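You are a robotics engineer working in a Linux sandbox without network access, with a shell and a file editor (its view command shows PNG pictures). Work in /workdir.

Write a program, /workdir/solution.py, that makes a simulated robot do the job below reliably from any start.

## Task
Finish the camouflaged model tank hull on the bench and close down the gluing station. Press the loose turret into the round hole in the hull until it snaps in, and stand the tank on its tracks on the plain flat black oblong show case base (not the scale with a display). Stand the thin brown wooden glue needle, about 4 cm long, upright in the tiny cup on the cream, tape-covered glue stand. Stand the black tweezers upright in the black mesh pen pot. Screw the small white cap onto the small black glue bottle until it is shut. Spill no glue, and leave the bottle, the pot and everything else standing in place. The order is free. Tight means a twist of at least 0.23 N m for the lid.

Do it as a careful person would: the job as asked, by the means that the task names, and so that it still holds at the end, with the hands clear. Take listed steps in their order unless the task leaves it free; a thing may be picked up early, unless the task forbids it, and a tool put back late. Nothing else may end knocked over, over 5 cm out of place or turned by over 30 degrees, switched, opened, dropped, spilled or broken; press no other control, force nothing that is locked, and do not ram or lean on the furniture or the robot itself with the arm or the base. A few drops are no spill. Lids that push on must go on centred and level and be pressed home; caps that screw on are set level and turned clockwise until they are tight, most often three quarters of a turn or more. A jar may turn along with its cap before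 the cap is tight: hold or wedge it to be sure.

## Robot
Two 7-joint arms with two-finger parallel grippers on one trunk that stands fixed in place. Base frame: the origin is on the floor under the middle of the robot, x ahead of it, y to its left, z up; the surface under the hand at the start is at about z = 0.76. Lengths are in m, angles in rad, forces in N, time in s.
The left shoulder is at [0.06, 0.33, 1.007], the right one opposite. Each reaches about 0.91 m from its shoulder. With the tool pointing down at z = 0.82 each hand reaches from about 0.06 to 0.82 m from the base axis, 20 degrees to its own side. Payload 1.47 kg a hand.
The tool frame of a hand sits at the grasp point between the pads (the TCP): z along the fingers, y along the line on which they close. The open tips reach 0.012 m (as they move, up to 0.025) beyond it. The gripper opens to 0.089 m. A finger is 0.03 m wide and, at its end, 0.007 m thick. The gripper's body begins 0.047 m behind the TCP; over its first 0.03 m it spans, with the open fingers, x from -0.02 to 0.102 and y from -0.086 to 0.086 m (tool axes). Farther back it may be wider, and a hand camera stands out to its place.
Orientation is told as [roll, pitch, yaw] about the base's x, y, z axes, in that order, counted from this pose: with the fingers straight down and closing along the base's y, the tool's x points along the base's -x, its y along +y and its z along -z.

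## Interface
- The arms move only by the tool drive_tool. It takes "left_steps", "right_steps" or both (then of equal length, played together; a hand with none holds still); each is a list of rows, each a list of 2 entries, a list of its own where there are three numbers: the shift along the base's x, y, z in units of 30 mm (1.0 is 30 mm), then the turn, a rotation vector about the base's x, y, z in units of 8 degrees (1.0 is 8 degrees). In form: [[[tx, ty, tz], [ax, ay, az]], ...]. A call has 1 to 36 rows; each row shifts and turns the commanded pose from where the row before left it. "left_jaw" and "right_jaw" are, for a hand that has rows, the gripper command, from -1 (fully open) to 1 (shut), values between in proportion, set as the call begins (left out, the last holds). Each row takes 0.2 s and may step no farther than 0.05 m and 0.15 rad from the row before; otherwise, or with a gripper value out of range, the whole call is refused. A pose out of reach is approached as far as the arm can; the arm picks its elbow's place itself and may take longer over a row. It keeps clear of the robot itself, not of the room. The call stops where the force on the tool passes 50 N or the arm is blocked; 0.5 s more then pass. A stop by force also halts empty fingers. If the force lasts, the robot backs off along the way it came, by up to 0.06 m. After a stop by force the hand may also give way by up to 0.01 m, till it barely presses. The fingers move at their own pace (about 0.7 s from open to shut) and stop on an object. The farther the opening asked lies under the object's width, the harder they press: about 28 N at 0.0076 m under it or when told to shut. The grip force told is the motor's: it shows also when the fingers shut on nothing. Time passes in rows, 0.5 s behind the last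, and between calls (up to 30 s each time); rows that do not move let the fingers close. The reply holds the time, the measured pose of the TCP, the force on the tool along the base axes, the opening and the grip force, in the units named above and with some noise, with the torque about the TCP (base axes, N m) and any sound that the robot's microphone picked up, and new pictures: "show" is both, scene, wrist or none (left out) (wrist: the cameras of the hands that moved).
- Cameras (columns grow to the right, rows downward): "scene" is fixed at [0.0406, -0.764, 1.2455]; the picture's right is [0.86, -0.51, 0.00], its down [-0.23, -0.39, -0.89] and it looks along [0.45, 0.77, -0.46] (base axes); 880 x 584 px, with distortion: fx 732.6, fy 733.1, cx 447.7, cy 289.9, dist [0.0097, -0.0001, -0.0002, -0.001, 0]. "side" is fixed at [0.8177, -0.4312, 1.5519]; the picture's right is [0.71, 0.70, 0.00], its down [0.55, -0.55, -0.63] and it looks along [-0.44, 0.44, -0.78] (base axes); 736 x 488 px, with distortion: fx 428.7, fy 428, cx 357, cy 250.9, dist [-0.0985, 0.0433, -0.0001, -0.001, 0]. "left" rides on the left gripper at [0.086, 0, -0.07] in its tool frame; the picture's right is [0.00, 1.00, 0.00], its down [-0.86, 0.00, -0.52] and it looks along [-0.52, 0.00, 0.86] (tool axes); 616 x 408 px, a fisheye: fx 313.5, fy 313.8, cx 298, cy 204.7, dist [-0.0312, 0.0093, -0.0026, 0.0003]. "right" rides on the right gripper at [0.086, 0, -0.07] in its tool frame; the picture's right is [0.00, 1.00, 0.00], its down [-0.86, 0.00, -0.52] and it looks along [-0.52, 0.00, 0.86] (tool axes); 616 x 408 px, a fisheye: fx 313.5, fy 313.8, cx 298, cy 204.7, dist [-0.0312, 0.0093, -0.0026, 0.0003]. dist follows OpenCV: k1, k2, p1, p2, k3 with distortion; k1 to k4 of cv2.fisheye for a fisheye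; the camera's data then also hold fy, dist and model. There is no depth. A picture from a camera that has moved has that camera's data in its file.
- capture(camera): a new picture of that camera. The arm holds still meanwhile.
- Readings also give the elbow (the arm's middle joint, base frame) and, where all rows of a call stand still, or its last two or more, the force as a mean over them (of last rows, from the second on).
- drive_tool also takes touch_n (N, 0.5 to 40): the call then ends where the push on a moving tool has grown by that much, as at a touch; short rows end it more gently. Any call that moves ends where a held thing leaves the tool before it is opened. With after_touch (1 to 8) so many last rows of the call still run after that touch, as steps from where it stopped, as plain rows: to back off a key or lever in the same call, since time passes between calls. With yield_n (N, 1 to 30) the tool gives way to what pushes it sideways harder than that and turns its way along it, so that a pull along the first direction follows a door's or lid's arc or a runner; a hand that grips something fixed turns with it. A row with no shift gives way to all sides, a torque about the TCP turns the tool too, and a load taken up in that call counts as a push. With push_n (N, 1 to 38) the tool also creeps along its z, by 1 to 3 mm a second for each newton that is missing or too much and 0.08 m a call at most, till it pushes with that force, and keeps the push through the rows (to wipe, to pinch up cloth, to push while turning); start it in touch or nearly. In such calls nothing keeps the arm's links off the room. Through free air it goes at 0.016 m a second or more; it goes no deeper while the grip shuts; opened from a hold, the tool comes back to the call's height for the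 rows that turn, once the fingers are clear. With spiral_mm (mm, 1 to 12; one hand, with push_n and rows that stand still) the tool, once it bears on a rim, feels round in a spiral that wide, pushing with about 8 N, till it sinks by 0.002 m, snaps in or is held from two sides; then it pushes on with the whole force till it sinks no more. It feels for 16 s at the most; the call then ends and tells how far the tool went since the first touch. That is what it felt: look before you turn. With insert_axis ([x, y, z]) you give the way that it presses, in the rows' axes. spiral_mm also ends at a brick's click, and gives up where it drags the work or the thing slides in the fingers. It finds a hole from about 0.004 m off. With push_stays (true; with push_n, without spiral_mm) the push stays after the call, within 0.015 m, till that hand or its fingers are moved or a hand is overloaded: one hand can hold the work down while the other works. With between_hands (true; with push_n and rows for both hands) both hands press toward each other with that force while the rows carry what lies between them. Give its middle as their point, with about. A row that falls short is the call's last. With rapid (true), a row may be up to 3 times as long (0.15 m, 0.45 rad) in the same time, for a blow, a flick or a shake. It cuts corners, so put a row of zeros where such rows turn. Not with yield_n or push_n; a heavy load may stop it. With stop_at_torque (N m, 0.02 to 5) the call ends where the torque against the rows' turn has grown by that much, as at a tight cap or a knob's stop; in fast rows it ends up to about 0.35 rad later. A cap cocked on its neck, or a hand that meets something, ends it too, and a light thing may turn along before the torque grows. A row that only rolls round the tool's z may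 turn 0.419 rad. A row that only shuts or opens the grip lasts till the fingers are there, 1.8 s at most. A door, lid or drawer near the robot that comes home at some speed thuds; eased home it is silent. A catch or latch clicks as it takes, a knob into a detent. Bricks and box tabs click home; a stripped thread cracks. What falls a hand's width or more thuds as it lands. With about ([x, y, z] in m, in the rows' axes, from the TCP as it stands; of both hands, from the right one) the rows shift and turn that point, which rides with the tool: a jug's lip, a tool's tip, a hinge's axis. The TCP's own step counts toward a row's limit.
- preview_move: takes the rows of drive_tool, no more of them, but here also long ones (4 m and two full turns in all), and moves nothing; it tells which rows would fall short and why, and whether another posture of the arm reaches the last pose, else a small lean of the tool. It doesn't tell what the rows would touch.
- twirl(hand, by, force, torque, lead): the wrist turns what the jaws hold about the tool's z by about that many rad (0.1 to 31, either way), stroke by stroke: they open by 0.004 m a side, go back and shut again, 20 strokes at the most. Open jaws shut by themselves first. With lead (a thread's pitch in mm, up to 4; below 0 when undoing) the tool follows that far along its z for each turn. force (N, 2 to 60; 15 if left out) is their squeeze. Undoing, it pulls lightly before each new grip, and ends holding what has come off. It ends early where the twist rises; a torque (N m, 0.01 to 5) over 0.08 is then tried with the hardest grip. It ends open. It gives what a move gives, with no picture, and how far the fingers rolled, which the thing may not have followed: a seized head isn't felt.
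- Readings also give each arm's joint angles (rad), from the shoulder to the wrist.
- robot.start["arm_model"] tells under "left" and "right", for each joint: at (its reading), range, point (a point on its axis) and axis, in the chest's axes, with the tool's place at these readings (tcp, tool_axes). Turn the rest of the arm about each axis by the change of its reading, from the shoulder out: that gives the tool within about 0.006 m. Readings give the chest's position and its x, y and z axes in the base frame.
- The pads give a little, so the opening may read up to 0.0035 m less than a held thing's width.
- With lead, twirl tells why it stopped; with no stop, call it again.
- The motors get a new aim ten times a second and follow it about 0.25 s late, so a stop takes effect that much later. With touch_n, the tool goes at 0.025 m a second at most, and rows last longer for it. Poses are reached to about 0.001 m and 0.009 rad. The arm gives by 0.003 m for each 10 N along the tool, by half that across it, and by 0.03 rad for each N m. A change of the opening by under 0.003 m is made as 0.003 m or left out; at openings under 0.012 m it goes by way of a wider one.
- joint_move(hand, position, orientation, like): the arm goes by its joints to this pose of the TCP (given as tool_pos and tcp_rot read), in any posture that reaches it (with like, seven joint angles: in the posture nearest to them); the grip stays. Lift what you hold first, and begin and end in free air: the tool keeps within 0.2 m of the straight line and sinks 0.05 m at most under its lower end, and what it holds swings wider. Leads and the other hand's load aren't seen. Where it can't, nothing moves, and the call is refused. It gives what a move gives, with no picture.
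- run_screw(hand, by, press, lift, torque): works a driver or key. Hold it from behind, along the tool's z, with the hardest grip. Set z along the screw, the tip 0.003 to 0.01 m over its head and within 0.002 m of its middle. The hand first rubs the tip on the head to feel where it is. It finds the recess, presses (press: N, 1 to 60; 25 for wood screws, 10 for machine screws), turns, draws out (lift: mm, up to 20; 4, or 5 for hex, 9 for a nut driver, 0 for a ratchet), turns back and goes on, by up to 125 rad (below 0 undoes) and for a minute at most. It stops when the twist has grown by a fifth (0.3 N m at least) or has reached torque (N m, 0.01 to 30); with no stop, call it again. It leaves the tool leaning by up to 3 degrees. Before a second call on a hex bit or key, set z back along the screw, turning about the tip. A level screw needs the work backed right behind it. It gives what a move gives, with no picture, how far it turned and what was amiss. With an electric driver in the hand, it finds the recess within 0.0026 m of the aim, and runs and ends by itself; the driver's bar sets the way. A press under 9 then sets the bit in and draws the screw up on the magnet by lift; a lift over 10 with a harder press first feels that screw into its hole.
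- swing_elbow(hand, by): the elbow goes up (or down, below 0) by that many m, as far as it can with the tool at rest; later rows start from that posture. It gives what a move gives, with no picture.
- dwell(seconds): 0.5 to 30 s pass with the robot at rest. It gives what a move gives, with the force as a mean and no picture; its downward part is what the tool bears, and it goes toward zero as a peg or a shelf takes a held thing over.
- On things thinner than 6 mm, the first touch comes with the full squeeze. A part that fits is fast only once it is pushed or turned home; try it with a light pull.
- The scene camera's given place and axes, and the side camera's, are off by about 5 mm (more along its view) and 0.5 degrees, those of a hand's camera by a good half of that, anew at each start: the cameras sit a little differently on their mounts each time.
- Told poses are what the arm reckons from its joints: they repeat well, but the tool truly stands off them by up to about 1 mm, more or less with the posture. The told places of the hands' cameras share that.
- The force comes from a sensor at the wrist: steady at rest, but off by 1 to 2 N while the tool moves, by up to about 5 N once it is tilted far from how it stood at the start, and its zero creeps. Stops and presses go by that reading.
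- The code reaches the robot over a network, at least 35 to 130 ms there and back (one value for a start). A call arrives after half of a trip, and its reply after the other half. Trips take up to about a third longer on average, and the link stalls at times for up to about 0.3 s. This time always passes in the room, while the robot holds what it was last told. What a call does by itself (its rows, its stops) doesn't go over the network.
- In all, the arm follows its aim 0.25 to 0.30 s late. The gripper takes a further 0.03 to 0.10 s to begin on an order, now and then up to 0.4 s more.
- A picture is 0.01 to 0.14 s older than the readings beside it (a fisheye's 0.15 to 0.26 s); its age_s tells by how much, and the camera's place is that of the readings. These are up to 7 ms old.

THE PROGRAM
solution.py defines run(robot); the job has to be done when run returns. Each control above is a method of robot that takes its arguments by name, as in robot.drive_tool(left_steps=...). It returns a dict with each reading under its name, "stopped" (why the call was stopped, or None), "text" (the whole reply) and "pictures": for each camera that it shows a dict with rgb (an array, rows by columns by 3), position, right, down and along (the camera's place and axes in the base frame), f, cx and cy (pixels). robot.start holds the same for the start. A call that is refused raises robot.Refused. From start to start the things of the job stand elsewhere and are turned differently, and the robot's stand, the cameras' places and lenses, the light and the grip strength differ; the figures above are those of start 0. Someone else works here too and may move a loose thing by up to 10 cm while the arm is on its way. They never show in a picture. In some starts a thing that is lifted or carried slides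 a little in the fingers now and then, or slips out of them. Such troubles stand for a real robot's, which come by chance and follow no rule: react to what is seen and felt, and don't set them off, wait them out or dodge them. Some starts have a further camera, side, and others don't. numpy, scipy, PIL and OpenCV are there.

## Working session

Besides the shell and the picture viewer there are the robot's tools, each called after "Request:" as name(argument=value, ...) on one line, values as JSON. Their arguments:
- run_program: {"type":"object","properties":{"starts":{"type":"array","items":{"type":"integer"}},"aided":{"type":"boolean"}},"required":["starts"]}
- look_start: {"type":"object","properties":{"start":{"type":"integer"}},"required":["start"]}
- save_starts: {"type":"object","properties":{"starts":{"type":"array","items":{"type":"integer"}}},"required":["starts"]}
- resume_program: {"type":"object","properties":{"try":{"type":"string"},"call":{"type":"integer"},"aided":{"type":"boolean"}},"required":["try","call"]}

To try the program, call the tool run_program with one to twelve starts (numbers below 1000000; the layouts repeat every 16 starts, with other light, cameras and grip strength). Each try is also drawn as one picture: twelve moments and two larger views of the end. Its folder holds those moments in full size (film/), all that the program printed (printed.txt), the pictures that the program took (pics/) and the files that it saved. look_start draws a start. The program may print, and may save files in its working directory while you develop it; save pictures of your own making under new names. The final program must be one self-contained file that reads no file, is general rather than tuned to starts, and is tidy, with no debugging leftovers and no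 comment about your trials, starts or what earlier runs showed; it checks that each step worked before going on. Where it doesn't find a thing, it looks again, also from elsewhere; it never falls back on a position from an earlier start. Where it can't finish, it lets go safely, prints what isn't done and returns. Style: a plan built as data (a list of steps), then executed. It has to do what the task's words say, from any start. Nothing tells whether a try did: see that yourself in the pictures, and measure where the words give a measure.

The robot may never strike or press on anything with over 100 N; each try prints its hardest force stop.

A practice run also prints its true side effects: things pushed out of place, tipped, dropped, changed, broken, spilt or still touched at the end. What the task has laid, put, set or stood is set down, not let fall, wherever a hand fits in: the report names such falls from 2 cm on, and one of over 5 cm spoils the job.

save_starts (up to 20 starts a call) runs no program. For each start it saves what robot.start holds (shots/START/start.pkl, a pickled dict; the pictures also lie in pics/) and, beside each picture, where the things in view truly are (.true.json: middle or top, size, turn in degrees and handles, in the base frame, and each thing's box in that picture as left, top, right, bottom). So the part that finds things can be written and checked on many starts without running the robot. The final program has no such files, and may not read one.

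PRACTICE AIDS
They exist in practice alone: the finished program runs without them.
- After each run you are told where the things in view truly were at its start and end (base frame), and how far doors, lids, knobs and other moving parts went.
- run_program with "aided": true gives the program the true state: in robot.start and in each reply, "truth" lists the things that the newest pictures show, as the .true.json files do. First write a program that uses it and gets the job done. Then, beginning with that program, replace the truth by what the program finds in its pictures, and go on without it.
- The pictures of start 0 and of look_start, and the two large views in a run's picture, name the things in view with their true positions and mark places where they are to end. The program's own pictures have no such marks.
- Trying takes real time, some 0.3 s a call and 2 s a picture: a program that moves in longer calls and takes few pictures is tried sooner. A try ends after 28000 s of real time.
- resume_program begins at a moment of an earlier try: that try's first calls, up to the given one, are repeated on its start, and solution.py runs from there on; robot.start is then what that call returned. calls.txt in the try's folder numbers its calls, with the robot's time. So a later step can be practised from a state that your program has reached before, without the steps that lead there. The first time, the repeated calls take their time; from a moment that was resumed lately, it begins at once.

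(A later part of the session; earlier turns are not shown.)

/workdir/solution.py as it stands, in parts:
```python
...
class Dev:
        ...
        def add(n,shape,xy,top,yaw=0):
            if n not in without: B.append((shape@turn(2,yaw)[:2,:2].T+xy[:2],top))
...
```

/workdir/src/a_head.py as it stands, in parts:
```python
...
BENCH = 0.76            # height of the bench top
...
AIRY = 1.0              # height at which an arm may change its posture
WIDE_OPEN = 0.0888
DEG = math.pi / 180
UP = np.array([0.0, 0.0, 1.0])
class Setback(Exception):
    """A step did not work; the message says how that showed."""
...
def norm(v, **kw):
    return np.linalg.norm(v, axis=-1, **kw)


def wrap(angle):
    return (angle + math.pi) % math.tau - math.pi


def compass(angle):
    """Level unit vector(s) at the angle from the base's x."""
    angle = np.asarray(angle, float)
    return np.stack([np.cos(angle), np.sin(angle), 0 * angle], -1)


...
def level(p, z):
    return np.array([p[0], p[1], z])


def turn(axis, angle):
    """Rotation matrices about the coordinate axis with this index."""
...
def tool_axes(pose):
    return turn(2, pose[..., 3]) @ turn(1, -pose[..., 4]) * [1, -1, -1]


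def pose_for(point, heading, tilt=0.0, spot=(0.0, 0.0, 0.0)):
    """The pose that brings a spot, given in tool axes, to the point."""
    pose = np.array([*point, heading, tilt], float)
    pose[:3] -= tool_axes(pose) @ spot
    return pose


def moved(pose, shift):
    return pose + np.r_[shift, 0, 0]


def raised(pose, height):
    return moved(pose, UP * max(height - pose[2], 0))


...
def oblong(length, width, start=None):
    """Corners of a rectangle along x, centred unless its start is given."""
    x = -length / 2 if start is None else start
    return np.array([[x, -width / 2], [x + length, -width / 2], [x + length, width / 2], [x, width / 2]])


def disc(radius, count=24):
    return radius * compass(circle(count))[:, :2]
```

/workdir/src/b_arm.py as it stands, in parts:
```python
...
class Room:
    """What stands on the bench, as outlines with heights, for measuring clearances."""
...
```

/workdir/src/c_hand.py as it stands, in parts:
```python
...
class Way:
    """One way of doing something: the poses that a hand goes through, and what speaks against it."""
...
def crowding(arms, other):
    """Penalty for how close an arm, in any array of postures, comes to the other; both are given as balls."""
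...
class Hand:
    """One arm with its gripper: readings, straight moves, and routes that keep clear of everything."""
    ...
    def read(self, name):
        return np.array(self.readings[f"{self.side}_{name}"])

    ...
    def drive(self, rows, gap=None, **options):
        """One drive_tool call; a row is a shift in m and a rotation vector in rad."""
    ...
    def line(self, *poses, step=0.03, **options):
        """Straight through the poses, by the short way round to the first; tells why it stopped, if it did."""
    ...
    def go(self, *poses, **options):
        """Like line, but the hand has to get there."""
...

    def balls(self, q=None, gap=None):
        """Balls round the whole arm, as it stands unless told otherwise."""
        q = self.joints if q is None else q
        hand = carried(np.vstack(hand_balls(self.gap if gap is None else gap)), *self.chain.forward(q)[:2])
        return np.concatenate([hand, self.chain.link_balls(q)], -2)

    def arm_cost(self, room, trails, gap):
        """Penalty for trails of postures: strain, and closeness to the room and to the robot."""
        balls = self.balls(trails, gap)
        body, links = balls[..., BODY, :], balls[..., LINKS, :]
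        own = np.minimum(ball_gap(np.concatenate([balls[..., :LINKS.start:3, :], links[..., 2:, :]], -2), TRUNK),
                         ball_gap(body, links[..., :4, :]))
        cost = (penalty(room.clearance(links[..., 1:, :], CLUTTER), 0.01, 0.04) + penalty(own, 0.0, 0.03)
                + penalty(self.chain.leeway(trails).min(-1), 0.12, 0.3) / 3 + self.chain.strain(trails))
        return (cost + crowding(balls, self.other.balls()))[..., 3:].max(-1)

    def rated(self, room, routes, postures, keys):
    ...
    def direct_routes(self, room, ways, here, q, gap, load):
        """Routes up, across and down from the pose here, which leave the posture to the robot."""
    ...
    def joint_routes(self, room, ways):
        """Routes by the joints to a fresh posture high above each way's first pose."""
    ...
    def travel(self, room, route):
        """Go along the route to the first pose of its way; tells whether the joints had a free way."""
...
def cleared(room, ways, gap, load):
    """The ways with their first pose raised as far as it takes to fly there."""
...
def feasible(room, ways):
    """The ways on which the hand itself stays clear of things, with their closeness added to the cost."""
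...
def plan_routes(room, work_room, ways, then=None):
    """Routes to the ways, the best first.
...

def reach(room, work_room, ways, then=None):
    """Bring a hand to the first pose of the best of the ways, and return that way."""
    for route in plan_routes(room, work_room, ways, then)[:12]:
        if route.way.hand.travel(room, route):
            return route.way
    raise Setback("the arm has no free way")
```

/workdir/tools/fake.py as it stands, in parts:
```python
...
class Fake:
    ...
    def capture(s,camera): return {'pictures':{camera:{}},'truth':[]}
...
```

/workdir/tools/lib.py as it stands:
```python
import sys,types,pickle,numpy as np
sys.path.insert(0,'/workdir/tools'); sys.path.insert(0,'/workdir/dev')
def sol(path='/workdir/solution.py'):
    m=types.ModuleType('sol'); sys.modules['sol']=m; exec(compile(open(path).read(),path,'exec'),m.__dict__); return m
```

```bash
cd /workdir && python - <<'E'
s=open('/workdir/src/c_hand.py').read()
s=s.replace('''        """Penalty for trails of postures: strain, and closeness to the room and to the robot."""''','''        """Penalty for trails of postures: strain, and closeness to the room and to the robot.

        A trail that begins in the present posture may take a few steps to get out of a tight spot.
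        """''')
s=s.replace('''        return (cost + crowding(balls, self.other.balls()))[..., 3:].max(-1)
''','''        cost += crowding(balls, self.other.balls())
        leaving = np.logical_and.accumulate(np.isinf(cost), -1) & (norm(trails - self.joints) < 0.6)
        return 0.5 * (np.where(leaving, 3, cost).max(-1) + cost[..., -1])
''')
s=s.replace('''    def balls(self, q=None''','''    def press(self, rows, force):
        """Push down with the force through the rows, then ease off; tells what was heard."""
        heard = self.drive(rows, push_n=force).get("heard") or ""
        self.drive(np.zeros((1, 6)))
        self.drive([[0, 0, 0.0003 * max(self.read("wrist_force")[2] - 3, 0), 0, 0, 0]])
        return str(heard)

    def balls(self, q=None''')
open('/workdir/src/c_hand.py','w').write(s)
E
cat > src/e_bench.py <<'E'

# ------------------------------------------------------------------------------------- the bench

LOOK_TILT = 31 * DEG                        # the hand's camera then looks straight down
EYE = (0.086, 0.0, -0.07)                   # its place in tool axes
UNKNOWN = 0.93                              # what hasn't been looked at counts as filled up to here
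BEYOND = [(oblong(1.2, 0.4) + [0.5, y], UNKNOWN) for y in (-0.72, 0.72)] + [(oblong(0.3, 1.8) + [1.0, 0], UNKNOWN)]


def overhead(point, heading, height=0.17):
    """The pose in which the hand's camera looks straight down at the point."""
    return pose_for(point + UP * height, heading, LOOK_TILT, EYE)


class Bench:
    """The two hands, and what they have seen on the bench."""

    def __init__(self, robot):
        readings = dict(robot.start)
        self.hands = [Hand(robot, side, readings) for side in ("left", "right")]
        self.hands[0].other, self.hands[1].other = self.hands[::-1]
        self.eyes = Eyes(robot)
        self.things = {}
        self.mishaps = []                       # poses at which a hand met something it didn't expect

    def room(self, *without):
        if not self.things:
            return Room([(oblong(1.0, 1.8, 0.15), UNKNOWN)])
        return Room(BEYOND + [(thing.spread(outline), thing.place[2] + height)
                              for name, thing in self.things.items() if name not in without
                              for outline, height in BLOCKS[name]])

    def reach(self, ways, *touching, then=None):
        for way in ways:
            way.cost += 2.5 * sum(norm((way.poses[-1] - pose)[:3]) < 0.02 and abs(way.poses[-1][4] - pose[4]) < 0.03
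                                  and abs(wrap(way.poses[-1][3] - pose[3])) < 0.1 for pose in self.mishaps)
        return reach(self.room(), self.room(*touching), ways, then)

    def park(self, hand):
        if norm(hand.place - hand.rest) > 0.1:
            self.reach([Way(hand, [pose_for(hand.rest, heading, LOOK_TILT)], hand.gap) for heading in circle(8)])
        if hand.gap < WIDE_OPEN - 0.003:
            hand.set_gap(WIDE_OPEN)

    def view_from_above(self, hands, point, height=0.17, headings=circle(8)):
        """A picture straight down on the point, and the hand that took it."""
        way = self.reach([Way(hand, [overhead(point, heading, height)], WIDE_OPEN)
                          for hand in hands for heading in headings])
        return self.eyes.view(way.hand), way.hand

    def survey(self, names, shift=0.0):
        """Look over the whole bench for the things with these names."""
        views = []
        for hand in self.hands:
            self.park(hand.other)
            side = np.sign(hand.rest[1])
            for x, y in ((0.33, 0.33), (0.58, 0.33), (0.58, 0.1), (0.33, 0.1)):
                views.append(self.view_from_above([hand], np.array([x + shift, side * y + shift, BENCH]), 0.32)[0])
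        self.park(self.hands[-1])
        self.things.update(self.eyes.search(views, names, self.things))

    def search(self, name):
        """Find a thing that isn't where it was: first round there, then anywhere."""
        lost = self.things.pop(name, None)
        if lost:
            view, hand = self.view_from_above(self.hands, level(lost.place, BENCH), 0.3)
            self.park(hand)
            self.things.update(self.eyes.search([view], [name], self.things))
        for shift in (0.0, 0.05):
            if name not in self.things:
                self.survey([name], shift)
        if name not in self.things:
            raise Setback(f"the {name} is nowhere to be seen")

    def where(self, name):
        if name not in self.things:
            self.search(name)
        return self.things[name]

    def approach(self, name, ways_to, *touching, then=None):
        """Bring a hand to the first pose of a way to the thing, and fit the way to what it sees from there."""
        for _ in range(4):
            thing = self.where(name)
            way = self.reach(ways_to(thing), name, *touching, then=then)
            seen = self.eyes.locate(self.eyes.view(way.hand), name, thing)
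            if seen:
                self.things[name] = seen
                if norm(seen.place - thing.place) < 0.008 and abs(wrap(seen.angle - thing.angle)) < 0.15:
                    return replace(way, poses=[seen.like(thing, pose) for pose in way.poses])
            self.park(way.hand)
            if not seen:
                self.search(name)
        raise Setback(f"the {name} could not be made out")

    def inspect(self, name, hand):
        """Have the hand take a close look at the thing."""
        self.approach(name, lambda thing: [Way(hand, [overhead(thing.place, heading)], WIDE_OPEN)
                                           for heading in circle(8)])
        return self.things[name]

    def stand_clear(self):
        """Put down what is held where it was taken, let go, and take both hands away."""
        for hand in sorted(self.hands, key=lambda hand: -hand.place[2]):
            if hand.hold and hand.gap > hand.hold.width / 2:
                try:
                    self.put_back(hand)
                except Setback as setback:
                    print(f"could not put the {hand.hold.name} back: {setback}")
            hand.hold = None
            if hand.place[2] < AIRY and hand.gap < WIDE_OPEN - 0.003:
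                hand.set_gap(min(hand.gap + 0.01, WIDE_OPEN))
                hand.go(moved(hand.pose, UP * 0.07))
            self.park(hand)

    def put_back(self, hand):
        pose = hand.hold.pose
        self.reach([Way(hand, [moved(pose, UP * 0.02), moved(pose, UP * 0.008)], hand.gap)])
        hand.touch(moved(pose, -UP * 0.004), 2.5)
        self.things[hand.hold.name] = hand.hold.thing
E
cat > src/d_things.py <<'E'

# ------------------------------------------------------------------------------------ the things

@dataclass
class Thing:
    """Where a thing is: the foot of its axis, and the direction in which it points."""
    place: np.ndarray
    angle: float = 0.0

    def point(self, along, up=0.0):
        return self.place + along * compass(self.angle) + up * UP

    def spread(self, points):
        """Points given in the thing's own axes, in the base frame."""
        n = points.shape[-1]
        return points @ turn(2, self.angle)[:n, :n].T + self.place[:n]

    def like(self, other, pose):
        """The pose that stands to this thing as the given one does to the other."""
        swing = wrap(self.angle - other.angle)
        return np.r_[self.place + turn(2, swing) @ (pose[:3] - other.place), pose[3] + swing, pose[4]]


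BOTTLE_TOP, CUP_DEPTH, POT_TOP, POT_FLOOR, DECK, CASE_TOP = 0.073, 0.019, 0.098, 0.004, 0.022, 0.012
HULL = oblong(0.104, 0.05, -0.0555)         # about the hole, which lies a little toward the front
TURRET = [oblong(0.046, 0.034, -0.026), oblong(0.08, 0.004, 0)]

# Outlines and heights of the room that each thing takes up.
BLOCKS = {
    "cap": [(disc(0.009), 0.016)],
    "bottle": [(disc(0.014), 0.079)],
    "turret": [(outline, 0.018) for outline in TURRET],
    "hull": [(HULL, DECK)],
    "tank": [(HULL, DECK), (oblong(0.052, 0.034), 0.034), (oblong(0.16, 0.004), 0.034)],
    "case": [(oblong(0.17, 0.08), CASE_TOP)],
    "tweezers": [],
    "pot": [(disc(0.041), POT_TOP)],
    "filled pot": [(disc(0.052), 0.147)],
    "needle": [],
    "cup": [(disc(0.007), CUP_DEPTH)],
    "filled cup": [(disc(0.018), 0.037)],
    "stand": [(oblong(0.079, 0.04), 0.025)],
    "curing box": [(oblong(0.19, 0.19), 0.111), (oblong(0.04, 0.09, 0.095), 0.055)],
}
E
cat > src/f_job.py <<'E'

# ------------------------------------------------------------------------- taking and carrying

TIP = 0.0252                                # from the TCP to the ends of the nearly shut fingers


@dataclass
class Grip:
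    """How a thing is taken.  The lowest corner of the fingertips goes to the point (along, up) of the thing."""
    along: float
    up: float
    slants: list                            # (heading from the thing's direction, tilt, cost)
    gap: float
    width: float                            # the opening when it is held
    bite: float                             # how far the fingers press on after they have met the bench
    balls: list                             # (x, y, z, radius) round the thing, in its own axes


UPRIGHT = [(0, 0, 0), (math.pi, 0, 0)]
GRIPS = {
    "cap": Grip(0, 0.004, [(heading, 0, 0) for heading in circle(12)], 0.033, 0.0172, None, [(0, 0, 0.009, 0.01)]),
    "turret": Grip(0, 0.0075, UPRIGHT, 0.042, 0.0335, None,
                   [(x, 0, 0.011, 0.011) for x in (-0.014, 0, 0.012)] + [(x, 0, 0.012, 0.005) for x in (0.04, 0.06, 0.075)]),
    "tank": Grip(0, DECK + 0.002, UPRIGHT, 0.046, 0.0335, None,
                 [(x, y, 0.011, 0.012) for x in (-0.045, -0.015, 0.015, 0.042) for y in (-0.015, 0.015)]),
    "tweezers": Grip(-0.056, 0, [(0, 56 * DEG, 0), (0, 46 * DEG, 0.7), (0, 36 * DEG, 2), (math.pi, -36 * DEG, 2.5)],
                     0.02, 0.002, 0.001, [(x, 0, 0.0045, 0.005) for x in np.linspace(-0.066, 0.066, 9)]),
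    "needle": Grip(-0.0105, 0, [(0, 63 * DEG, 0), (0, 57 * DEG, 2.5), (0, 49 * DEG, 5)],
                   0.0135, 0.0035, 0.003, [(x, 0, 0.002, 0.002) for x in (-0.015, 0, 0.016)]),
}


class Hold:
    """A thing in a hand, which took it at the pose."""

    def __init__(self, name, thing, pose):
        self.name, self.thing, self.pose, self.width = name, thing, pose, GRIPS[name].width
        balls = np.array(GRIPS[name].balls, float)
        self.balls = np.c_[self.in_tool(thing.spread(balls[:, :3])), balls[:, 3]]

    def in_tool(self, points):
        return (points - self.pose[:3]) @ tool_axes(self.pose)

    def standing(self, point, angle):
        """The pose in which the thing's foot is at the point, turned to the angle."""
        return Thing(point, angle).like(self.thing, self.pose)

    def on_end(self, along, up, point, heading, lean=0.0):
        """The pose in which the thing stands on its point (along, up), its top leaning back from the heading."""
        side = np.sign(self.pose[4])
        tilt = self.pose[4] - side * math.pi / 2 + lean
        return pose_for(point, heading, tilt, self.in_tool(self.thing.point(along, up)))


def pinching(point, heading, tilt):
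    """The pose that brings the lowest corner of the fingertips to the point."""
    return pose_for(point, heading, tilt, (-0.0148 * np.sign(tilt), 0, TIP))


def grip_ways(name, thing, hands):
    grip, ways = GRIPS[name], []
    for turned, tilt, cost in grip.slants:
        pose = pinching(thing.point(grip.along, grip.up), thing.angle + turned, tilt)
        poses = [overhead(thing.place, pose[3]), moved(pose, UP * 0.035), pose]
        ways += [Way(hand, poses, grip.gap, cost) for hand in hands]
    return ways


def take(bench, name, way):
    """From the way's first pose, go down to the thing and shut the fingers on it."""
    hand, grip, (_, above, pose) = way.hand, GRIPS[name], way.poses
    hand.set_gap(way.gap)
    hand.go(above)
    hand.touch(pose if grip.bite is None else moved(pose, -UP * 0.004), 2.5)
    if hand.place[2] > pose[2] + (0.0045 if grip.bite is None else 0.0025):
        bench.mishaps.append(pose)
        raise Setback(f"the hand met something on its way down to the {name}")
    if grip.bite:
        hand.line(moved(hand.pose, -UP * grip.bite))
    hand.set_gap(0)
    if abs(hand.gap - grip.width) > min(0.003, grip.width / 2):
        bench.mishaps.append(pose)
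        raise Setback(f"the fingers shut to {hand.gap:.4f} m, which is not the {name}")
    hand.hold = Hold(name, bench.things.pop(name), hand.pose)


def carry(bench, name, target, placings):
    """Take the thing to the first pose of one of the placings at the target, and return that way."""
    def onward(route):
        hand, pose = route.way.hand, route.way.poses[-1]
        hold, room = Hold(name, bench.things[name], pose), bench.room(name)
        ways = placings(hand, hold, bench.things[target])
        ways = feasible(bench.room(name, target), cleared(room, ways, hold.width, hold.balls))
        return min((route.cost for route in hand.direct_routes(room, ways, pose, route.trail[-1], hold.width, hold.balls)),
                   default=20.0)

    bench.where(target)
    hand = bench.plan(grip_ways(name, bench.where(name), bench.hands), name, then=onward)[0].way.hand
    bench.inspect(target, hand)
    take(bench, name, bench.approach(name, lambda thing: grip_ways(name, thing, [hand]), then=onward))
    return bench.reach(placings(hand, hand.hold, bench.things[target]), target)


def release(hand, gap):
    hand.hold = None
    hand.set_gap(gap)
    hand.go(moved(hand.pose, UP * 0.05))
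    hand.set_gap(WIDE_OPEN)


def peck(hand, pose, pitch, count, seated):
    """Come down from the pose, and from places round it, till the load is found to be seated."""
    spots = [i * compass(0) + j * compass(60 * DEG) for i in range(-3, 4) for j in range(-3, 4)]
    for spot in sorted(spots, key=lambda spot: round(norm(spot), 3))[:count]:
        start = moved(pose, spot * pitch)
        hand.go(raised(hand.pose, start[2]), start)
        if not hand.touch(moved(start, -UP * 0.024)):
            raise Setback(f"there was nothing under the {hand.hold.name}")
        if seated():
            return
    raise Setback(f"the {hand.hold.name} would not go in")


def confirm(bench, hand, name, expected):
    """Check by sight that the step has left the thing with this name as expected."""
    for headings in (hand.pose[3] + np.array([0, -0.6, 0.6]), hand.pose[3] + np.linspace(1.6, 4.7, 5)):
        view, _ = bench.view_from_above([hand], expected.place, headings=headings)
        seen = bench.eyes.locate(view, name, expected)
        if seen and norm(seen.place - expected.place) < 0.012:
            return seen
    raise Setback(f"no {name} is to be seen")


# ------------------------------------------------------------------------------------- the steps

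def set_cap(bench):
    """Set the cap on the bottle's neck and turn it onto the thread."""
    stroke = 195 * DEG

    def placings(hand, hold, bottle):
        poses = [hold.standing(bottle.point(0, BOTTLE_TOP + 0.004), angle) for angle in circle(12)]
        return [Way(hand, [moved(pose, UP * 0.016), pose, pose - [0, 0, 0.012, stroke, 0]], hold.width) for pose in poses]

    way = carry(bench, "cap", "bottle", placings)
    hand, rim = way.hand, way.poses[1][2] - 0.004
    peck(hand, way.poses[1], 0.0013, 19, lambda: hand.place[2] < rim - 0.005)
    hand.press([[0, 0, 0, 0, 0, -stroke / 17]] * 17, 18)
    bench.things["bottle"] = Thing(level(hand.place, BENCH))
    release(hand, 0.033)


def twist(hand, axis):
    """The moment on the hand about the upright line through the point."""
    return hand.read("moment")[2] + np.cross(hand.place - axis, hand.read("wrist_force"))[2]


def tighten_cap(bench):
    """One hand holds the bottle low down while the other turns the cap, stroke by stroke, till it is tight."""
    stroke = 0.7

    def nip(bottle, up, heading, tilt):
        return pinching(bottle.point(0, up) + compass(heading) * 0.004 * np.sign(tilt), heading, tilt)

    def holdings(bottle):
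        poses = [nip(bottle, 0.018, heading, tilt * DEG) for heading in circle(24) for tilt in (65, 58)]
        return [Way(hand, [overhead(bottle.place, pose[3], 0.22), moved(pose, UP * 0.07), pose], 0.04)
                for hand in bench.hands for pose in poses]

    def turnings(bottle, hands):
        ways = []
        for heading in circle(24):
            for tilt in np.array([-45, -35, -28, 42, 52, 62]) * DEG:
                first, last = (nip(bottle, 0.058, heading + side * stroke / 2, tilt) for side in (1, -1))
                ways += [Way(hand, [moved(first, -tool_axes(first)[:, 2] * 0.05), first, last], 0.028) for hand in hands]
        return ways

    def partner_cost(route):
        costs, balls = partners[route.way.hand.other]
        holder = route.way.hand.balls(route.trail[-1], 0.027)
        return (costs + crowding(balls, holder).max(-1)).min() if len(costs) else math.inf

    partners = {}
    for hand in bench.hands:
        routes = hand.joint_routes(bench.room(), feasible(bench.room("bottle"), turnings(bench.where("bottle"), [hand])))
        partners[hand] = (np.array([route.cost for route in routes]),
                          np.array([hand.balls(route.trail[[-25, -13, -7, -1]], 0.028) for route in routes]))
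    way = bench.approach("bottle", holdings, then=partner_cost)
    holder, hand, bottle = way.hand, way.hand.other, bench.things["bottle"]
    holder.set_gap(way.gap)
    holder.go(way.poses[1], moved(way.poses[2], UP * 0.025))
    if holder.touch(way.poses[2], 4) and holder.place[2] > way.poses[2][2] + 0.003:
        bench.mishaps.append(way.poses[2])
        raise Setback("the hand met something on its way down to the bottle")
    holder.set_gap(0)
    if abs(holder.gap - 0.0265) > 0.003:
        raise Setback("the hand did not get hold of the bottle")
    hand.set_gap(0.028)
    back, first, _ = bench.reach(turnings(bottle, [hand]), "bottle").poses
    axis = bottle.point(0, 0.068)
    for _ in range(14):
        hand.go(first)
        hand.set_gap(0)
        if abs(hand.gap - GRIPS["cap"].width) > 0.002:
            tight = False
            break
        slack = twist(hand, axis)
        stopped = hand.drive([[0, 0, 0, 0, 0, -stroke / 20]] * 20, about=(axis - hand.place).tolist(),
                             stop_at_torque=0.3)["stopped"]
        if stopped:
            hand.drive([[0, 0, 0, 0, 0, -0.012]] * 3 + [[0] * 6] * 2, about=(axis - hand.place).tolist())
        tight = twist(hand, axis) - slack > 0.27
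        print("   twist", round(twist(hand, axis) - slack, 3), bool(stopped))
        hand.set_gap(0.028)
        if tight:
            break
    hand.go(moved(hand.pose, back[:3] - first[:3]))
    bench.park(hand)
    if not tight:
        raise Setback("the cap did not get tight", "set the cap on the bottle")
    release(holder, 0.04)


def press_turret(bench):
    """Set the turret's peg into the hole and press till it snaps in."""
    def placings(hand, hold, hull):
        poses = [hold.standing(hull.point(0, DECK + 0.006), hull.angle + turned) for turned in (0, math.pi)]
        return [Way(hand, [moved(pose, UP * 0.008), pose], hold.width, cost) for pose, cost in zip(poses, (0, 1))]

    way = carry(bench, "turret", "hull", placings)
    hand = way.hand
    peck(hand, way.poses[1], 0.003, 7, lambda: "snap" in hand.press(np.zeros((8, 6)), 28))
    bench.things["tank"] = Thing(level(hand.place, bench.things["hull"].place[2]), bench.things.pop("hull").angle)
    release(hand, 0.046)


def stand_tank(bench):
    """Lift the tank by its turret and set it down in the middle of the show case base."""
    def placings(hand, hold, case):
        poses = [hold.standing(case.point(0, CASE_TOP), case.angle + turned) for turned in (0, math.pi)]
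        return [Way(hand, [moved(pose, UP * 0.012), pose], hold.width) for pose in poses]

    way = carry(bench, "tank", "case", placings)
    hand, pose = way.hand, way.poses[1]
    if not hand.touch(moved(pose, -UP * 0.005)):
        raise Setback("the tank did not come to stand on the base")
    bench.things["tank"] = tank = Thing(level(pose, BENCH + CASE_TOP), hand.hold.thing.angle + pose[3] - hand.hold.pose[3])
    release(hand, 0.046)
    confirm(bench, hand, "tank", tank)


def stand_tweezers(bench):
    """Lower the tweezers, tips first, to the floor of the pot, and let them lean on its rim."""
    def placings(hand, hold, pot):
        return [Way(hand, [hold.on_end(0.07, 0.0045, pot.point(0, up) - compass(heading) * aside * np.sign(lean), heading, lean)
                           for aside, up in ((0, POT_TOP + 0.02), (0.011, POT_FLOOR))], 0.02)
                for heading in circle(12) for lean in (12 * DEG, -12 * DEG)]

    way = carry(bench, "tweezers", "pot", placings)
    hand, (above, pose) = way.hand, way.poses
    hand.go(pose + (above - pose) * 0.9, step=0.01)
    if not hand.touch(moved(pose, -UP * 0.01), 2) or hand.place[2] > pose[2] + 0.012:
        raise Setback("the tweezers did not come to the floor of the pot")
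    bench.things["filled pot"] = pot = bench.things["pot"]
    release(hand, 0.02)
    confirm(bench, hand, "filled pot", pot)


def stand_needle(bench):
    """Lower the needle, pin first, into the cup till it is just off the floor."""
    def placings(hand, hold, cup):
        return [Way(hand, [hold.on_end(0.0175, 0.001, cup.point(0, up), heading) for up in (CUP_DEPTH + 0.015, 0.002)], 0.0135)
                for heading in circle(24)]

    way = carry(bench, "needle", "cup", placings)
    hand = way.hand
    hand.go(way.poses[1], step=0.008)
    bench.things["filled cup"] = cup = bench.things["cup"]
    release(hand, 0.0135)
    confirm(bench, hand, "filled cup", cup)


@dataclass
class Step:
    name: str
    do: callable
    needs: str = None


PLAN = [
    Step("set the cap on the bottle", set_cap),
    Step("screw the cap tight", tighten_cap, needs="set the cap on the bottle"),
    Step("press the turret into the hull", press_turret),
    Step("stand the tank on the show case base", stand_tank, needs="press the turret into the hull"),
    Step("stand the tweezers in the pen pot", stand_tweezers),
    Step("stand the needle in the glue cup", stand_needle),
]


def run(robot):
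    bench = Bench(robot)
    bench.survey(["curing box", "bottle", "pot", "case", "hull", "stand", "cup", "turret", "cap", "tweezers", "needle"])
    done = set()
    for _ in range(2):
        for step in PLAN:
            for _ in range(2):
                if step.name in done or (step.needs and step.needs not in done):
                    break
                try:
                    step.do(bench)
                    done.add(step.name)
                    print(f"done: {step.name}")
                except Setback as setback:
                    print(f"setback, {step.name}: {setback.args[0]}")
                    done -= set(setback.args[1:])
                bench.stand_clear()
    for step in PLAN:
        if step.name not in done:
            print(f"not done: {step.name}")
E
python - <<'E'
s=open('/workdir/src/e_bench.py').read()
old=s[s.index('    def reach(self, ways'):s.index('    def park(')]
new='''    def plan(self, ways, *touching, then=None):
        """Routes to the ways, the best first; ways on which something went wrong count as worse."""
        def troubles(pose):
            return sum(norm(pose[:3] - other[:3]) < 0.02 and abs(tool_axes(pose) - tool_axes(other)).max() < 0.07
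                       for other in self.mishaps)

        ways = [replace(way, cost=way.cost + 2 * troubles(way.poses[-1])) for way in ways]
        return plan_routes(self.room(), self.room(*touching), ways, then)

    def reach(self, ways, *touching, then=None):
        """Bring a hand to the first pose of the best of the ways, and return that way."""
        for route in self.plan(ways, *touching, then=then)[:12]:
            if route.way.hand.travel(self.room(), route):
                return route.way
        raise Setback("the arm has no free way")

'''
s=s.replace(old,new)
open('/workdir/src/e_bench.py','w').write(s)
s=open('/workdir/src/c_hand.py').read()
s=s[:s.index('\n\ndef reach(room, work_room')]
open('/workdir/src/c_hand.py','w').write(s)
E
cat > dev/eyes_aided.py <<'E'

# ---- development: eyes that use the truth
import pickle, time
def true_thing(T,name):
    def g(n): return T.get(n)
    def xy(t,z): return level(t.get('centre',t.get('top')),z)
    if name=='cap' and g('lid'):
        t=g('lid'); return Thing(xy(t,t['foot_top_z'][0])) if t['tilt']<10 else None
    if name=='bottle' and g('lens glue bottle'): return Thing(xy(g('lens glue bottle'),BENCH))
    if name=='turret' and g('model turret'):
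        t=g('model turret'); a=(t['yaw']-90)*DEG; return Thing(xy(t,t['foot_top_z'][0])-0.026*compass(a),a) if t['tilt']<12 else None
    if name in('hull','tank') and g('model tank hull'):
        t=g('model tank hull'); a=(t['yaw']-90)*DEG; return Thing(xy(t,t['foot_top_z'][0])+0.0035*compass(a),a) if t['tilt']<12 else None
    if name=='case':
        t=g('show case') or g('case^')
        if t: return Thing(xy(t,BENCH),(t['yaw']+90)*DEG)
    if name=='tweezers' and g('black tweezers'):
        t=g('black tweezers'); return Thing(xy(t,t['foot_top_z'][0]),t['yaw']*DEG) if BENCH-0.005<t['centre'][2]<0.79 else None
    if name=='needle' and g('glue needle'):
        t=g('glue needle'); return Thing(xy(t,t['foot_top_z'][0]),(t['yaw']+90)*DEG) if BENCH-0.005<t['centre'][2]<0.79 else None
    if name in('pot','filled pot'):
        t=g('pen pot') or g('pen pot^')
        if t and (name=='pot' or g('black tweezers') and norm(xy(g('black tweezers'),0)-xy(t,0))<0.04): return Thing(xy(t,BENCH))
    if name in('cup','filled cup') and g('glue cup^'):
        t=g('glue cup^')
        if name=='cup' or g('glue needle') and norm(xy(g('glue needle'),0)-xy(t,0))<0.008 and g('glue needle')['centre'][2]>0.79: return Thing(xy(t,t['top'][2]))
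    if name=='stand':
        t=g('taped glue stand')
        if t: return Thing(xy(t,BENCH),t['yaw']*DEG)
        if g('glue cup^'): return Thing(xy(g('glue cup^'),BENCH)+[-0.004,0.002,0],-97*DEG)
    if name=='curing box':
        if g('curing box'): return Thing(xy(g('curing box'),BENCH),math.pi)
        if g('curing box power switch'): return Thing(xy(g('curing box power switch'),BENCH)+[0.055,-0.065,0],math.pi)
class Eyes:
    def __init__(s,robot): s.robot=robot; s.n=0; s.last={}
    def view(s,hand,tag='v'):
        rep=s.robot.capture(camera=hand.side); d=dict(rep['pictures'][hand.side])
        d['state']={k:v for k,v in hand.readings.items() if k not in('pictures','text','arm_model')}; d['state']['truth']=rep.get('truth'); d['side']=hand.side; d['held']=hand.hold.name if hand.hold else None
        if 'rgb' in d: pickle.dump(d,open(f'{s.n:03d}_{tag}.pkl','wb'))
        T={t['name']+('' if 'centre' in t else '^'):t for t in rep.get('truth') or []}
        for k,t in T.items():
            if 'centre' in t and 'yaw' in t:
                o=s.last.get(k)
                if o and (norm(np.subtract(o['centre'],t['centre']))>0.0025 or abs(wrap((o['yaw']-t['yaw'])*DEG))>0.07): print('      [%d t=%.0f] %s: %s %s -> %s %s tilt %s'%(s.n,hand.readings['time_s'],k,o['centre'],o['yaw'],t['centre'],t['yaw'],t['tilt'])); s.last[k]=t
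                elif not o: s.last[k]=t
        s.n+=1
        return T
    def search(s,views,names,known):
        T={}
        for v in views: T.update(v)
        r={n:true_thing(T,n) for n in names}; print('   search',[n for n in r if not r[n]],'missing')
        return {n:t for n,t in r.items() if t}
    def locate(s,view,name,thing):
        return true_thing(view,name)
E
cat > dev/trace.py <<'E'

# ---- development: trace
def _trace():
    def pp(p): return '%s %s'%(np.round(p[:3],4),np.round(p[3:]/DEG))
    r0=Bench.reach
    def reach(self,ways,*touching,then=None):
        t=time.process_time(); w=r0(self,ways,*touching,then=then)
        print('   reach',touching,w.hand.side,pp(w.poses[0]),'->',pp(w.poses[-1]) if len(w.poses)>1 else '','cost %.1f cpu %.1f t %.0f'%(w.cost,time.process_time()-t,w.hand.readings['time_s']))
        if w.hand.hold and SHOOT: self.eyes.view(w.hand,'held')
        return w
    Bench.reach=reach
    t0=Hand.touch
    def touch(self,pose,force=3.0):
        r=t0(self,pose,force); print('   touch',r,pp(self.pose),'aim z %.4f'%pose[2],'F',self.read('wrist_force'),'gap',self.gap); return r
    Hand.touch=touch
    p0=Hand.press
    def press(self,rows,force):
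        r=p0(self,rows,force); print('   press',repr(r),pp(self.pose),'F',self.read('wrist_force')); return r
    Hand.press=press
    g0=Hand.set_gap
    def set_gap(self,gap):
        g0(self,gap)
        if gap==0: print('   shut',self.side,self.gap,pp(self.pose),'F',self.read('wrist_force'))
    Hand.set_gap=set_gap
SHOOT=True
_trace()
E
cat > tools/mka.sh <<'E'
#!/bin/bash
cd /workdir; cat src/a_head.py src/b_arm.py src/c_hand.py src/d_things.py dev/eyes_aided.py src/e_bench.py src/f_job.py dev/trace.py $@ > solution.py; python -m py_compile solution.py
E
chmod +x tools/mka.sh; tools/mka.sh; wc -l solution.py
```

```text
1133 solution.py
```

```bash
cd /workdir && cat > tools/fake2.py <<'E'
"""kinematic dry run of the aided program"""
import sys,os,time,pickle,glob,json,numpy as np
sys.path.insert(0,'/workdir/tools')
from lib import sol
from fake import Fake
def run(start):
    m=sol(); f=Fake(m.__dict__,start,verbose=False); T={t['name']+('' if 'centre' in t else '^'):t for t in f.start['truth']}
    cup=np.array(T['glue cup^']['top'])
    T.setdefault('lid',dict(name='lid',centre=list(cup+[0.149,-0.179,-0.011]),yaw=0,tilt=0,foot_top_z=[0.76,0.776]))
    T.setdefault('model turret',dict(name='model turret',centre=list(cup+[0.254,0.308,-0.006]),yaw=-89,tilt=0,foot_top_z=[0.764,0.782]))
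    T.setdefault('curing box',dict(name='curing box',centre=list(cup+[0.219,-0.389,0.033]),yaw=-89,tilt=0))
    f.capture=lambda camera:{'pictures':{camera:{}},'truth':list(T.values())}
    d0=f.drive_tool; W={0.033:0.0172,0.042:0.0335,0.046:0.0335,0.02:0.002,0.0135:0.0035,0.04:0.0265,0.028:0.0172}
    def drive(**k):
        old=dict(f.gap); r=d0(**k)
        for h in('left','right'):
            if k.get(h+'_jaw')==1: f.gap[h]=r[h+'_finger_gap']=W[round(old[h],4)]
        if 'touch_n' in k: r['stopped']='touch'
        if 'push_n' in k: r['heard']='snap'
        return r
    f.drive_tool=drive
    c=[0]
    def twist(h,a): c[0]+=1; return 0.3*(c[0]%3!=1)
    m.twist=twist; m.SHOOT=False
    def confirm(bench,hand,name,expected): bench.view_from_above([hand],expected.place,headings=hand.pose[3]+np.array([0,-0.6,0.6]))
    m.confirm=confirm
    t0=m.true_thing
    m.true_thing=lambda T,n:t0(T,n)
    os.makedirs('/tmp/fk',exist_ok=True); cwd=os.getcwd(); os.chdir('/tmp/fk'); t=time.process_time()
    try: m.run(f)
    finally: os.chdir(cwd)
    print('START',start,'cpu %.0f'%(time.process_time()-t),'calls',f.calls,'jmoves',len(f.log),'time %.0f'%f.t)
for s in sys.argv[1:]: run(int(s))
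E
OMP_NUM_THREADS=1 python tools/fake2.py 0 2>&1 | cut -c1-200
```

```text
   reach () right [ 0.3  -0.44  1.12] [135.  31.] ->  cost 0.0 cpu 0.2 t 2
   reach () left [0.3566 0.3566 0.9757] [225.  31.] ->  cost 0.0 cpu 0.2 t 4
   reach () left [0.5534 0.3566 0.9757] [315.  31.] ->  cost 0.0 cpu 0.2 t 8
   reach () left [0.5534 0.1266 0.9757] [315.  31.] ->  cost 0.0 cpu 0.1 t 10
   reach () left [0.3566 0.1266 0.9757] [225.  31.] ->  cost 0.0 cpu 0.2 t 13
   reach () left [0.3  0.44 1.12] [225.  31.] ->  cost 0.0 cpu 0.2 t 16
   reach () right [ 0.3566 -0.3566  0.9757] [135.  31.] ->  cost 0.0 cpu 0.2 t 18
   reach () right [ 0.5534 -0.3566  0.9757] [45. 31.] ->  cost 0.0 cpu 0.2 t 22
   reach () right [ 0.5534 -0.1266  0.9757] [45. 31.] ->  cost 0.0 cpu 0.1 t 24
   reach () right [ 0.3566 -0.1266  0.9757] [135.  31.] ->  cost 0.0 cpu 0.2 t 27
   reach () right [ 0.3  -0.44  1.12] [135.  31.] ->  cost 0.0 cpu 0.2 t 30
   search [] missing
   reach ('bottle',) right [ 0.6374 -0.1156  0.8357] [45. 31.] ->  cost 0.1 cpu 0.4 t 38
   reach ('cap',) right [ 0.5126 -0.2388  0.8557] [150.  31.] -> [ 0.48   -0.22    0.7892] [150.   0.] cost 0.4 cpu 2.6 t 43
   touch True [ 0.48   -0.22    0.7892] [150.  -0.] aim z 0.7892 F [0 0 0] gap 0.033
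   shut right 0.0172 [ 0.48   -0.22    0.7892] [150.  -0.] F [0 0 0]
   reach ('bottle',) right [ 0.664  -0.089   0.8822] [150.  -0.] -> [ 0.664  -0.089   0.8542] [-45.  -0.] cost 0.0 cpu 0.6 t 52
   touch True [ 0.664  -0.089   0.8422] [150.  -0.] aim z 0.8422 F [0 0 0] gap 0.0172
Traceback (most recent call last):
  File "/workdir/tools/fake2.py", line 33, in <module>
    for s in sys.argv[1:]: run(int(s))
                           ~~~^^^^^^^^
  File "/workdir/tools/fake2.py", line 30, in run
    try: m.run(f)
         ~~~~~^^^
  File "/workdir/solution.py", line 1098, in run
    step.do(bench)
    ~~~~~~~^^^^^^^
  File "/workdir/solution.py", line 936, in set_cap
    hand.press([[0, 0, 0, 0, 0, -stroke / 17]] * 17, 18)
    ~~~~~~~~~~^^^^^^^^^^^^^^^^^^^^^^^^^^^^^^^^^^^^^^^^^^
  File "/workdir/solution.py", line 1125, in press
    r=p0(self,rows,force); print('   press',repr(r),pp(self.pose),'F',self.read('wrist_force')); return r
  File "/workdir/solution.py", line 404, in press
    heard = self.drive(rows, push_n=force).get("heard") or ""
            ~~~~~~~~~~^^^^^^^^^^^^^^^^^^^^
  File "/workdir/solution.py", line 355, in drive
    reply = self.call("drive_tool", **options)
  File "/workdir/solution.py", line 342, in call
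    reply = getattr(self.robot, control)(**arguments)
  File "/workdir/tools/fake2.py", line 15, in drive
    old=dict(f.gap); r=d0(**k)
                       ~~^^^^^
  File "/workdir/tools/fake.py", line 25, in drive_tool
    assert np.linalg.norm(a)*0.03<=0.05 and np.linalg.norm(b)*np.radians(8)<=0.15,(a,b)
           ^^^^^^^^^^^^^^^^^^^^^^^^^^^^^^^^^^^^^^^^^^^^^^^^^^^^^^^^^^^^^^^^^^^^^^
AssertionError: ([0.0, 0.0, 0.0], [0.0, 0.0, -1.4338235294117647])
```

```bash
cd /workdir && sed -i 's|-stroke / 17\]\] \* 17|-stroke / 24]] * 24|' src/f_job.py && tools/mka.sh && OMP_NUM_THREADS=1 python tools/fake2.py 0 2>&1 | cut -c1-200 | tail -n +13
```

```text
   reach ('bottle',) right [ 0.6374 -0.1156  0.8357] [45. 31.] ->  cost 0.1 cpu 0.3 t 38
   reach ('cap',) right [ 0.5126 -0.2388  0.8557] [150.  31.] -> [ 0.48   -0.22    0.7892] [150.   0.] cost 0.4 cpu 2.7 t 43
   touch True [ 0.48   -0.22    0.7892] [150.  -0.] aim z 0.7892 F [0 0 0] gap 0.033
   shut right 0.0172 [ 0.48   -0.22    0.7892] [150.  -0.] F [0 0 0]
   reach ('bottle',) right [ 0.664  -0.089   0.8822] [150.  -0.] -> [ 0.664  -0.089   0.8542] [-45.  -0.] cost 0.0 cpu 0.6 t 52
   touch True [ 0.664  -0.089   0.8422] [150.  -0.] aim z 0.8422 F [0 0 0] gap 0.0172
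   press 'snap' [ 0.664  -0.089   0.8422] [-45.  -0.] F [0 0 0]
done: set the cap on the bottle
   reach () right [ 0.3  -0.44  1.12] [225.  31.] ->  cost 0.0 cpu 0.4 t 70
   reach ('bottle',) right [ 0.6263 -0.089   0.8757] [ 0. 31.] -> [ 0.6514 -0.089   0.8021] [ 0. 65.] cost 0.0 cpu 4.3 t 75
   touch True [ 0.6514 -0.089   0.8021] [ 0. 65.] aim z 0.8021 F [0 0 0] gap 0.04
   shut right 0.0265 [ 0.6514 -0.089   0.8021] [ 0. 65.] F [0 0 0]
   reach ('bottle',) left [ 0.6482 -0.0457  0.876 ] [290.  52.] -> [ 0.6663 -0.0827  0.8452] [250.  52.] cost 0.0 cpu 5.8 t 89
   shut left 0.0172 [ 0.6617 -0.0827  0.8452] [-70.  52.] F [0 0 0]
   twist 0.3 False
   reach () left [0.3  0.44 1.12] [270.  31.] ->  cost 0.0 cpu 0.3 t 103
done: screw the cap tight
   reach () right [ 0.3  -0.44  1.12] [225.  31.] ->  cost 0.0 cpu 0.4 t 115
   reach ('hull',) left [0.3913 0.1016 0.8257] [225.  31.] ->  cost 0.0 cpu 0.4 t 119
   reach ('turret',) left [0.5733 0.2668 0.8297] [ 1. 31.] -> [0.611  0.2675 0.7967] [1. 0.] cost 0.0 cpu 0.5 t 127
   touch True [0.611  0.2674 0.7967] [1. 0.] aim z 0.7967 F [0 0 0] gap 0.042
   shut left 0.0335 [0.611  0.2674 0.7967] [1. 0.] F [0 0 0]
   reach ('hull',) left [0.3646 0.075  0.8287] [-16.   0.] -> [0.3646 0.075  0.8207] [-16.   0.] cost 0.0 cpu 0.2 t 136
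   touch True [0.3646 0.075  0.7967] [-16.   0.] aim z 0.7967 F [0 0 0] gap 0.0335
   press 'snap' [0.3646 0.075  0.7967] [-16.   0.] F [0 0 0]
done: press the turret into the hull
   reach () left [0.3  0.44 1.12] [ 0. 31.] ->  cost 0.0 cpu 0.3 t 149
   reach ('case',) left [0.3426 0.2166 0.8257] [225.  31.] ->  cost 0.0 cpu 0.4 t 155
   reach ('tank',) left [0.4008 0.0646 0.8257] [-196.   31.] -> [0.3646 0.075  0.8092] [-196.    0.] cost 0.0 cpu 0.4 t 157
   touch True [0.3646 0.075  0.8092] [164.  -0.] aim z 0.8092 F [0 0 0] gap 0.04599999999999999
   shut left 0.0335 [0.3646 0.075  0.8092] [164.  -0.] F [0 0 0]
   reach ('case',) left [0.316  0.19   0.8432] [184.  -0.] -> [0.316  0.19   0.8212] [184.  -0.] cost 0.1 cpu 0.2 t 165
   touch True [0.316  0.19   0.8162] [-176.   -0.] aim z 0.8162 F [0 0 0] gap 0.0335
   reach () left [0.3455 0.2134 0.8377] [-142.   31.] ->  cost 0.0 cpu 0.2 t 172
done: stand the tank on the show case base
   reach () left [0.3  0.44 1.12] [270.  31.] ->  cost 0.0 cpu 0.4 t 175
   reach ('pot',) right [ 0.5934 -0.2104  0.8707] [315.  31.] ->  cost 0.5 cpu 0.4 t 179
   reach ('tweezers',) right [ 0.2481 -0.2549  0.8257] [-65.  31.] -> [ 0.235  -0.2268  0.7864] [-65.  56.] cost 0.0 cpu 2.8 t 188
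   touch True [ 0.235  -0.2268  0.7824] [-65.  56.] aim z 0.7824 F [0 0 0] gap 0.020000000000000004
   shut right 0.002 [ 0.235  -0.2268  0.7814] [-65.  56.] F [0 0 0]
   reach ('pot',) right [ 0.6307 -0.2308  1.0171] [210. -22.] -> [ 0.6402 -0.2253  0.9031] [210. -22.] cost 0.0 cpu 0.9 t 202
   touch True [ 0.6402 -0.2253  0.8931] [-150.  -22.] aim z 0.8931 F [0 0 0] gap 0.002
   reach () right [ 0.6363 -0.203   0.9357] [-116.   31.] ->  cost 1.3 cpu 0.3 t 215
done: stand the tweezers in the pen pot
   reach () right [ 0.3  -0.44  1.12] [225.  31.] ->  cost 0.0 cpu 0.4 t 223
   reach ('cup',) right [ 0.2933 -0.041   0.8447] [ 0. 31.] ->  cost 0.0 cpu 0.5 t 228
   reach ('needle',) right [0.2353 0.125  0.8307] [ 0. 31.] -> [0.2468 0.125  0.7846] [ 0. 63.] cost 2.2 cpu 1.0 t 230
   touch True [0.2468 0.125  0.7806] [ 0. 63.] aim z 0.7806 F [0 0 0] gap 0.013500000000000002
   shut right 0.0035 [0.2468 0.125  0.7776] [ 0. 63.] F [0 0 0]
   reach ('cup',) right [ 0.3454 -0.0493  0.8567] [330. -27.] -> [ 0.3454 -0.0493  0.8247] [330. -27.] cost 0.0 cpu 1.0 t 241
   reach () right [ 0.2984 -0.0222  0.8447] [-30.  31.] ->  cost 0.0 cpu 0.3 t 248
done: stand the needle in the glue cup
   reach () right [ 0.3  -0.44  1.12] [225.  31.] ->  cost 0.0 cpu 0.4 t 254
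START 0 cpu 49 calls 140 jmoves 29 time 254
```

```bash
cd /workdir && cp solution.py /tmp/sol_a.py && (OMP_NUM_THREADS=1 python tools/fake2.py 1 2 3 4 5 6 7 8 9 10 11 12 13 14 15 > /tmp/fake_all.txt 2>&1 &)
```

```text
(no output)
```

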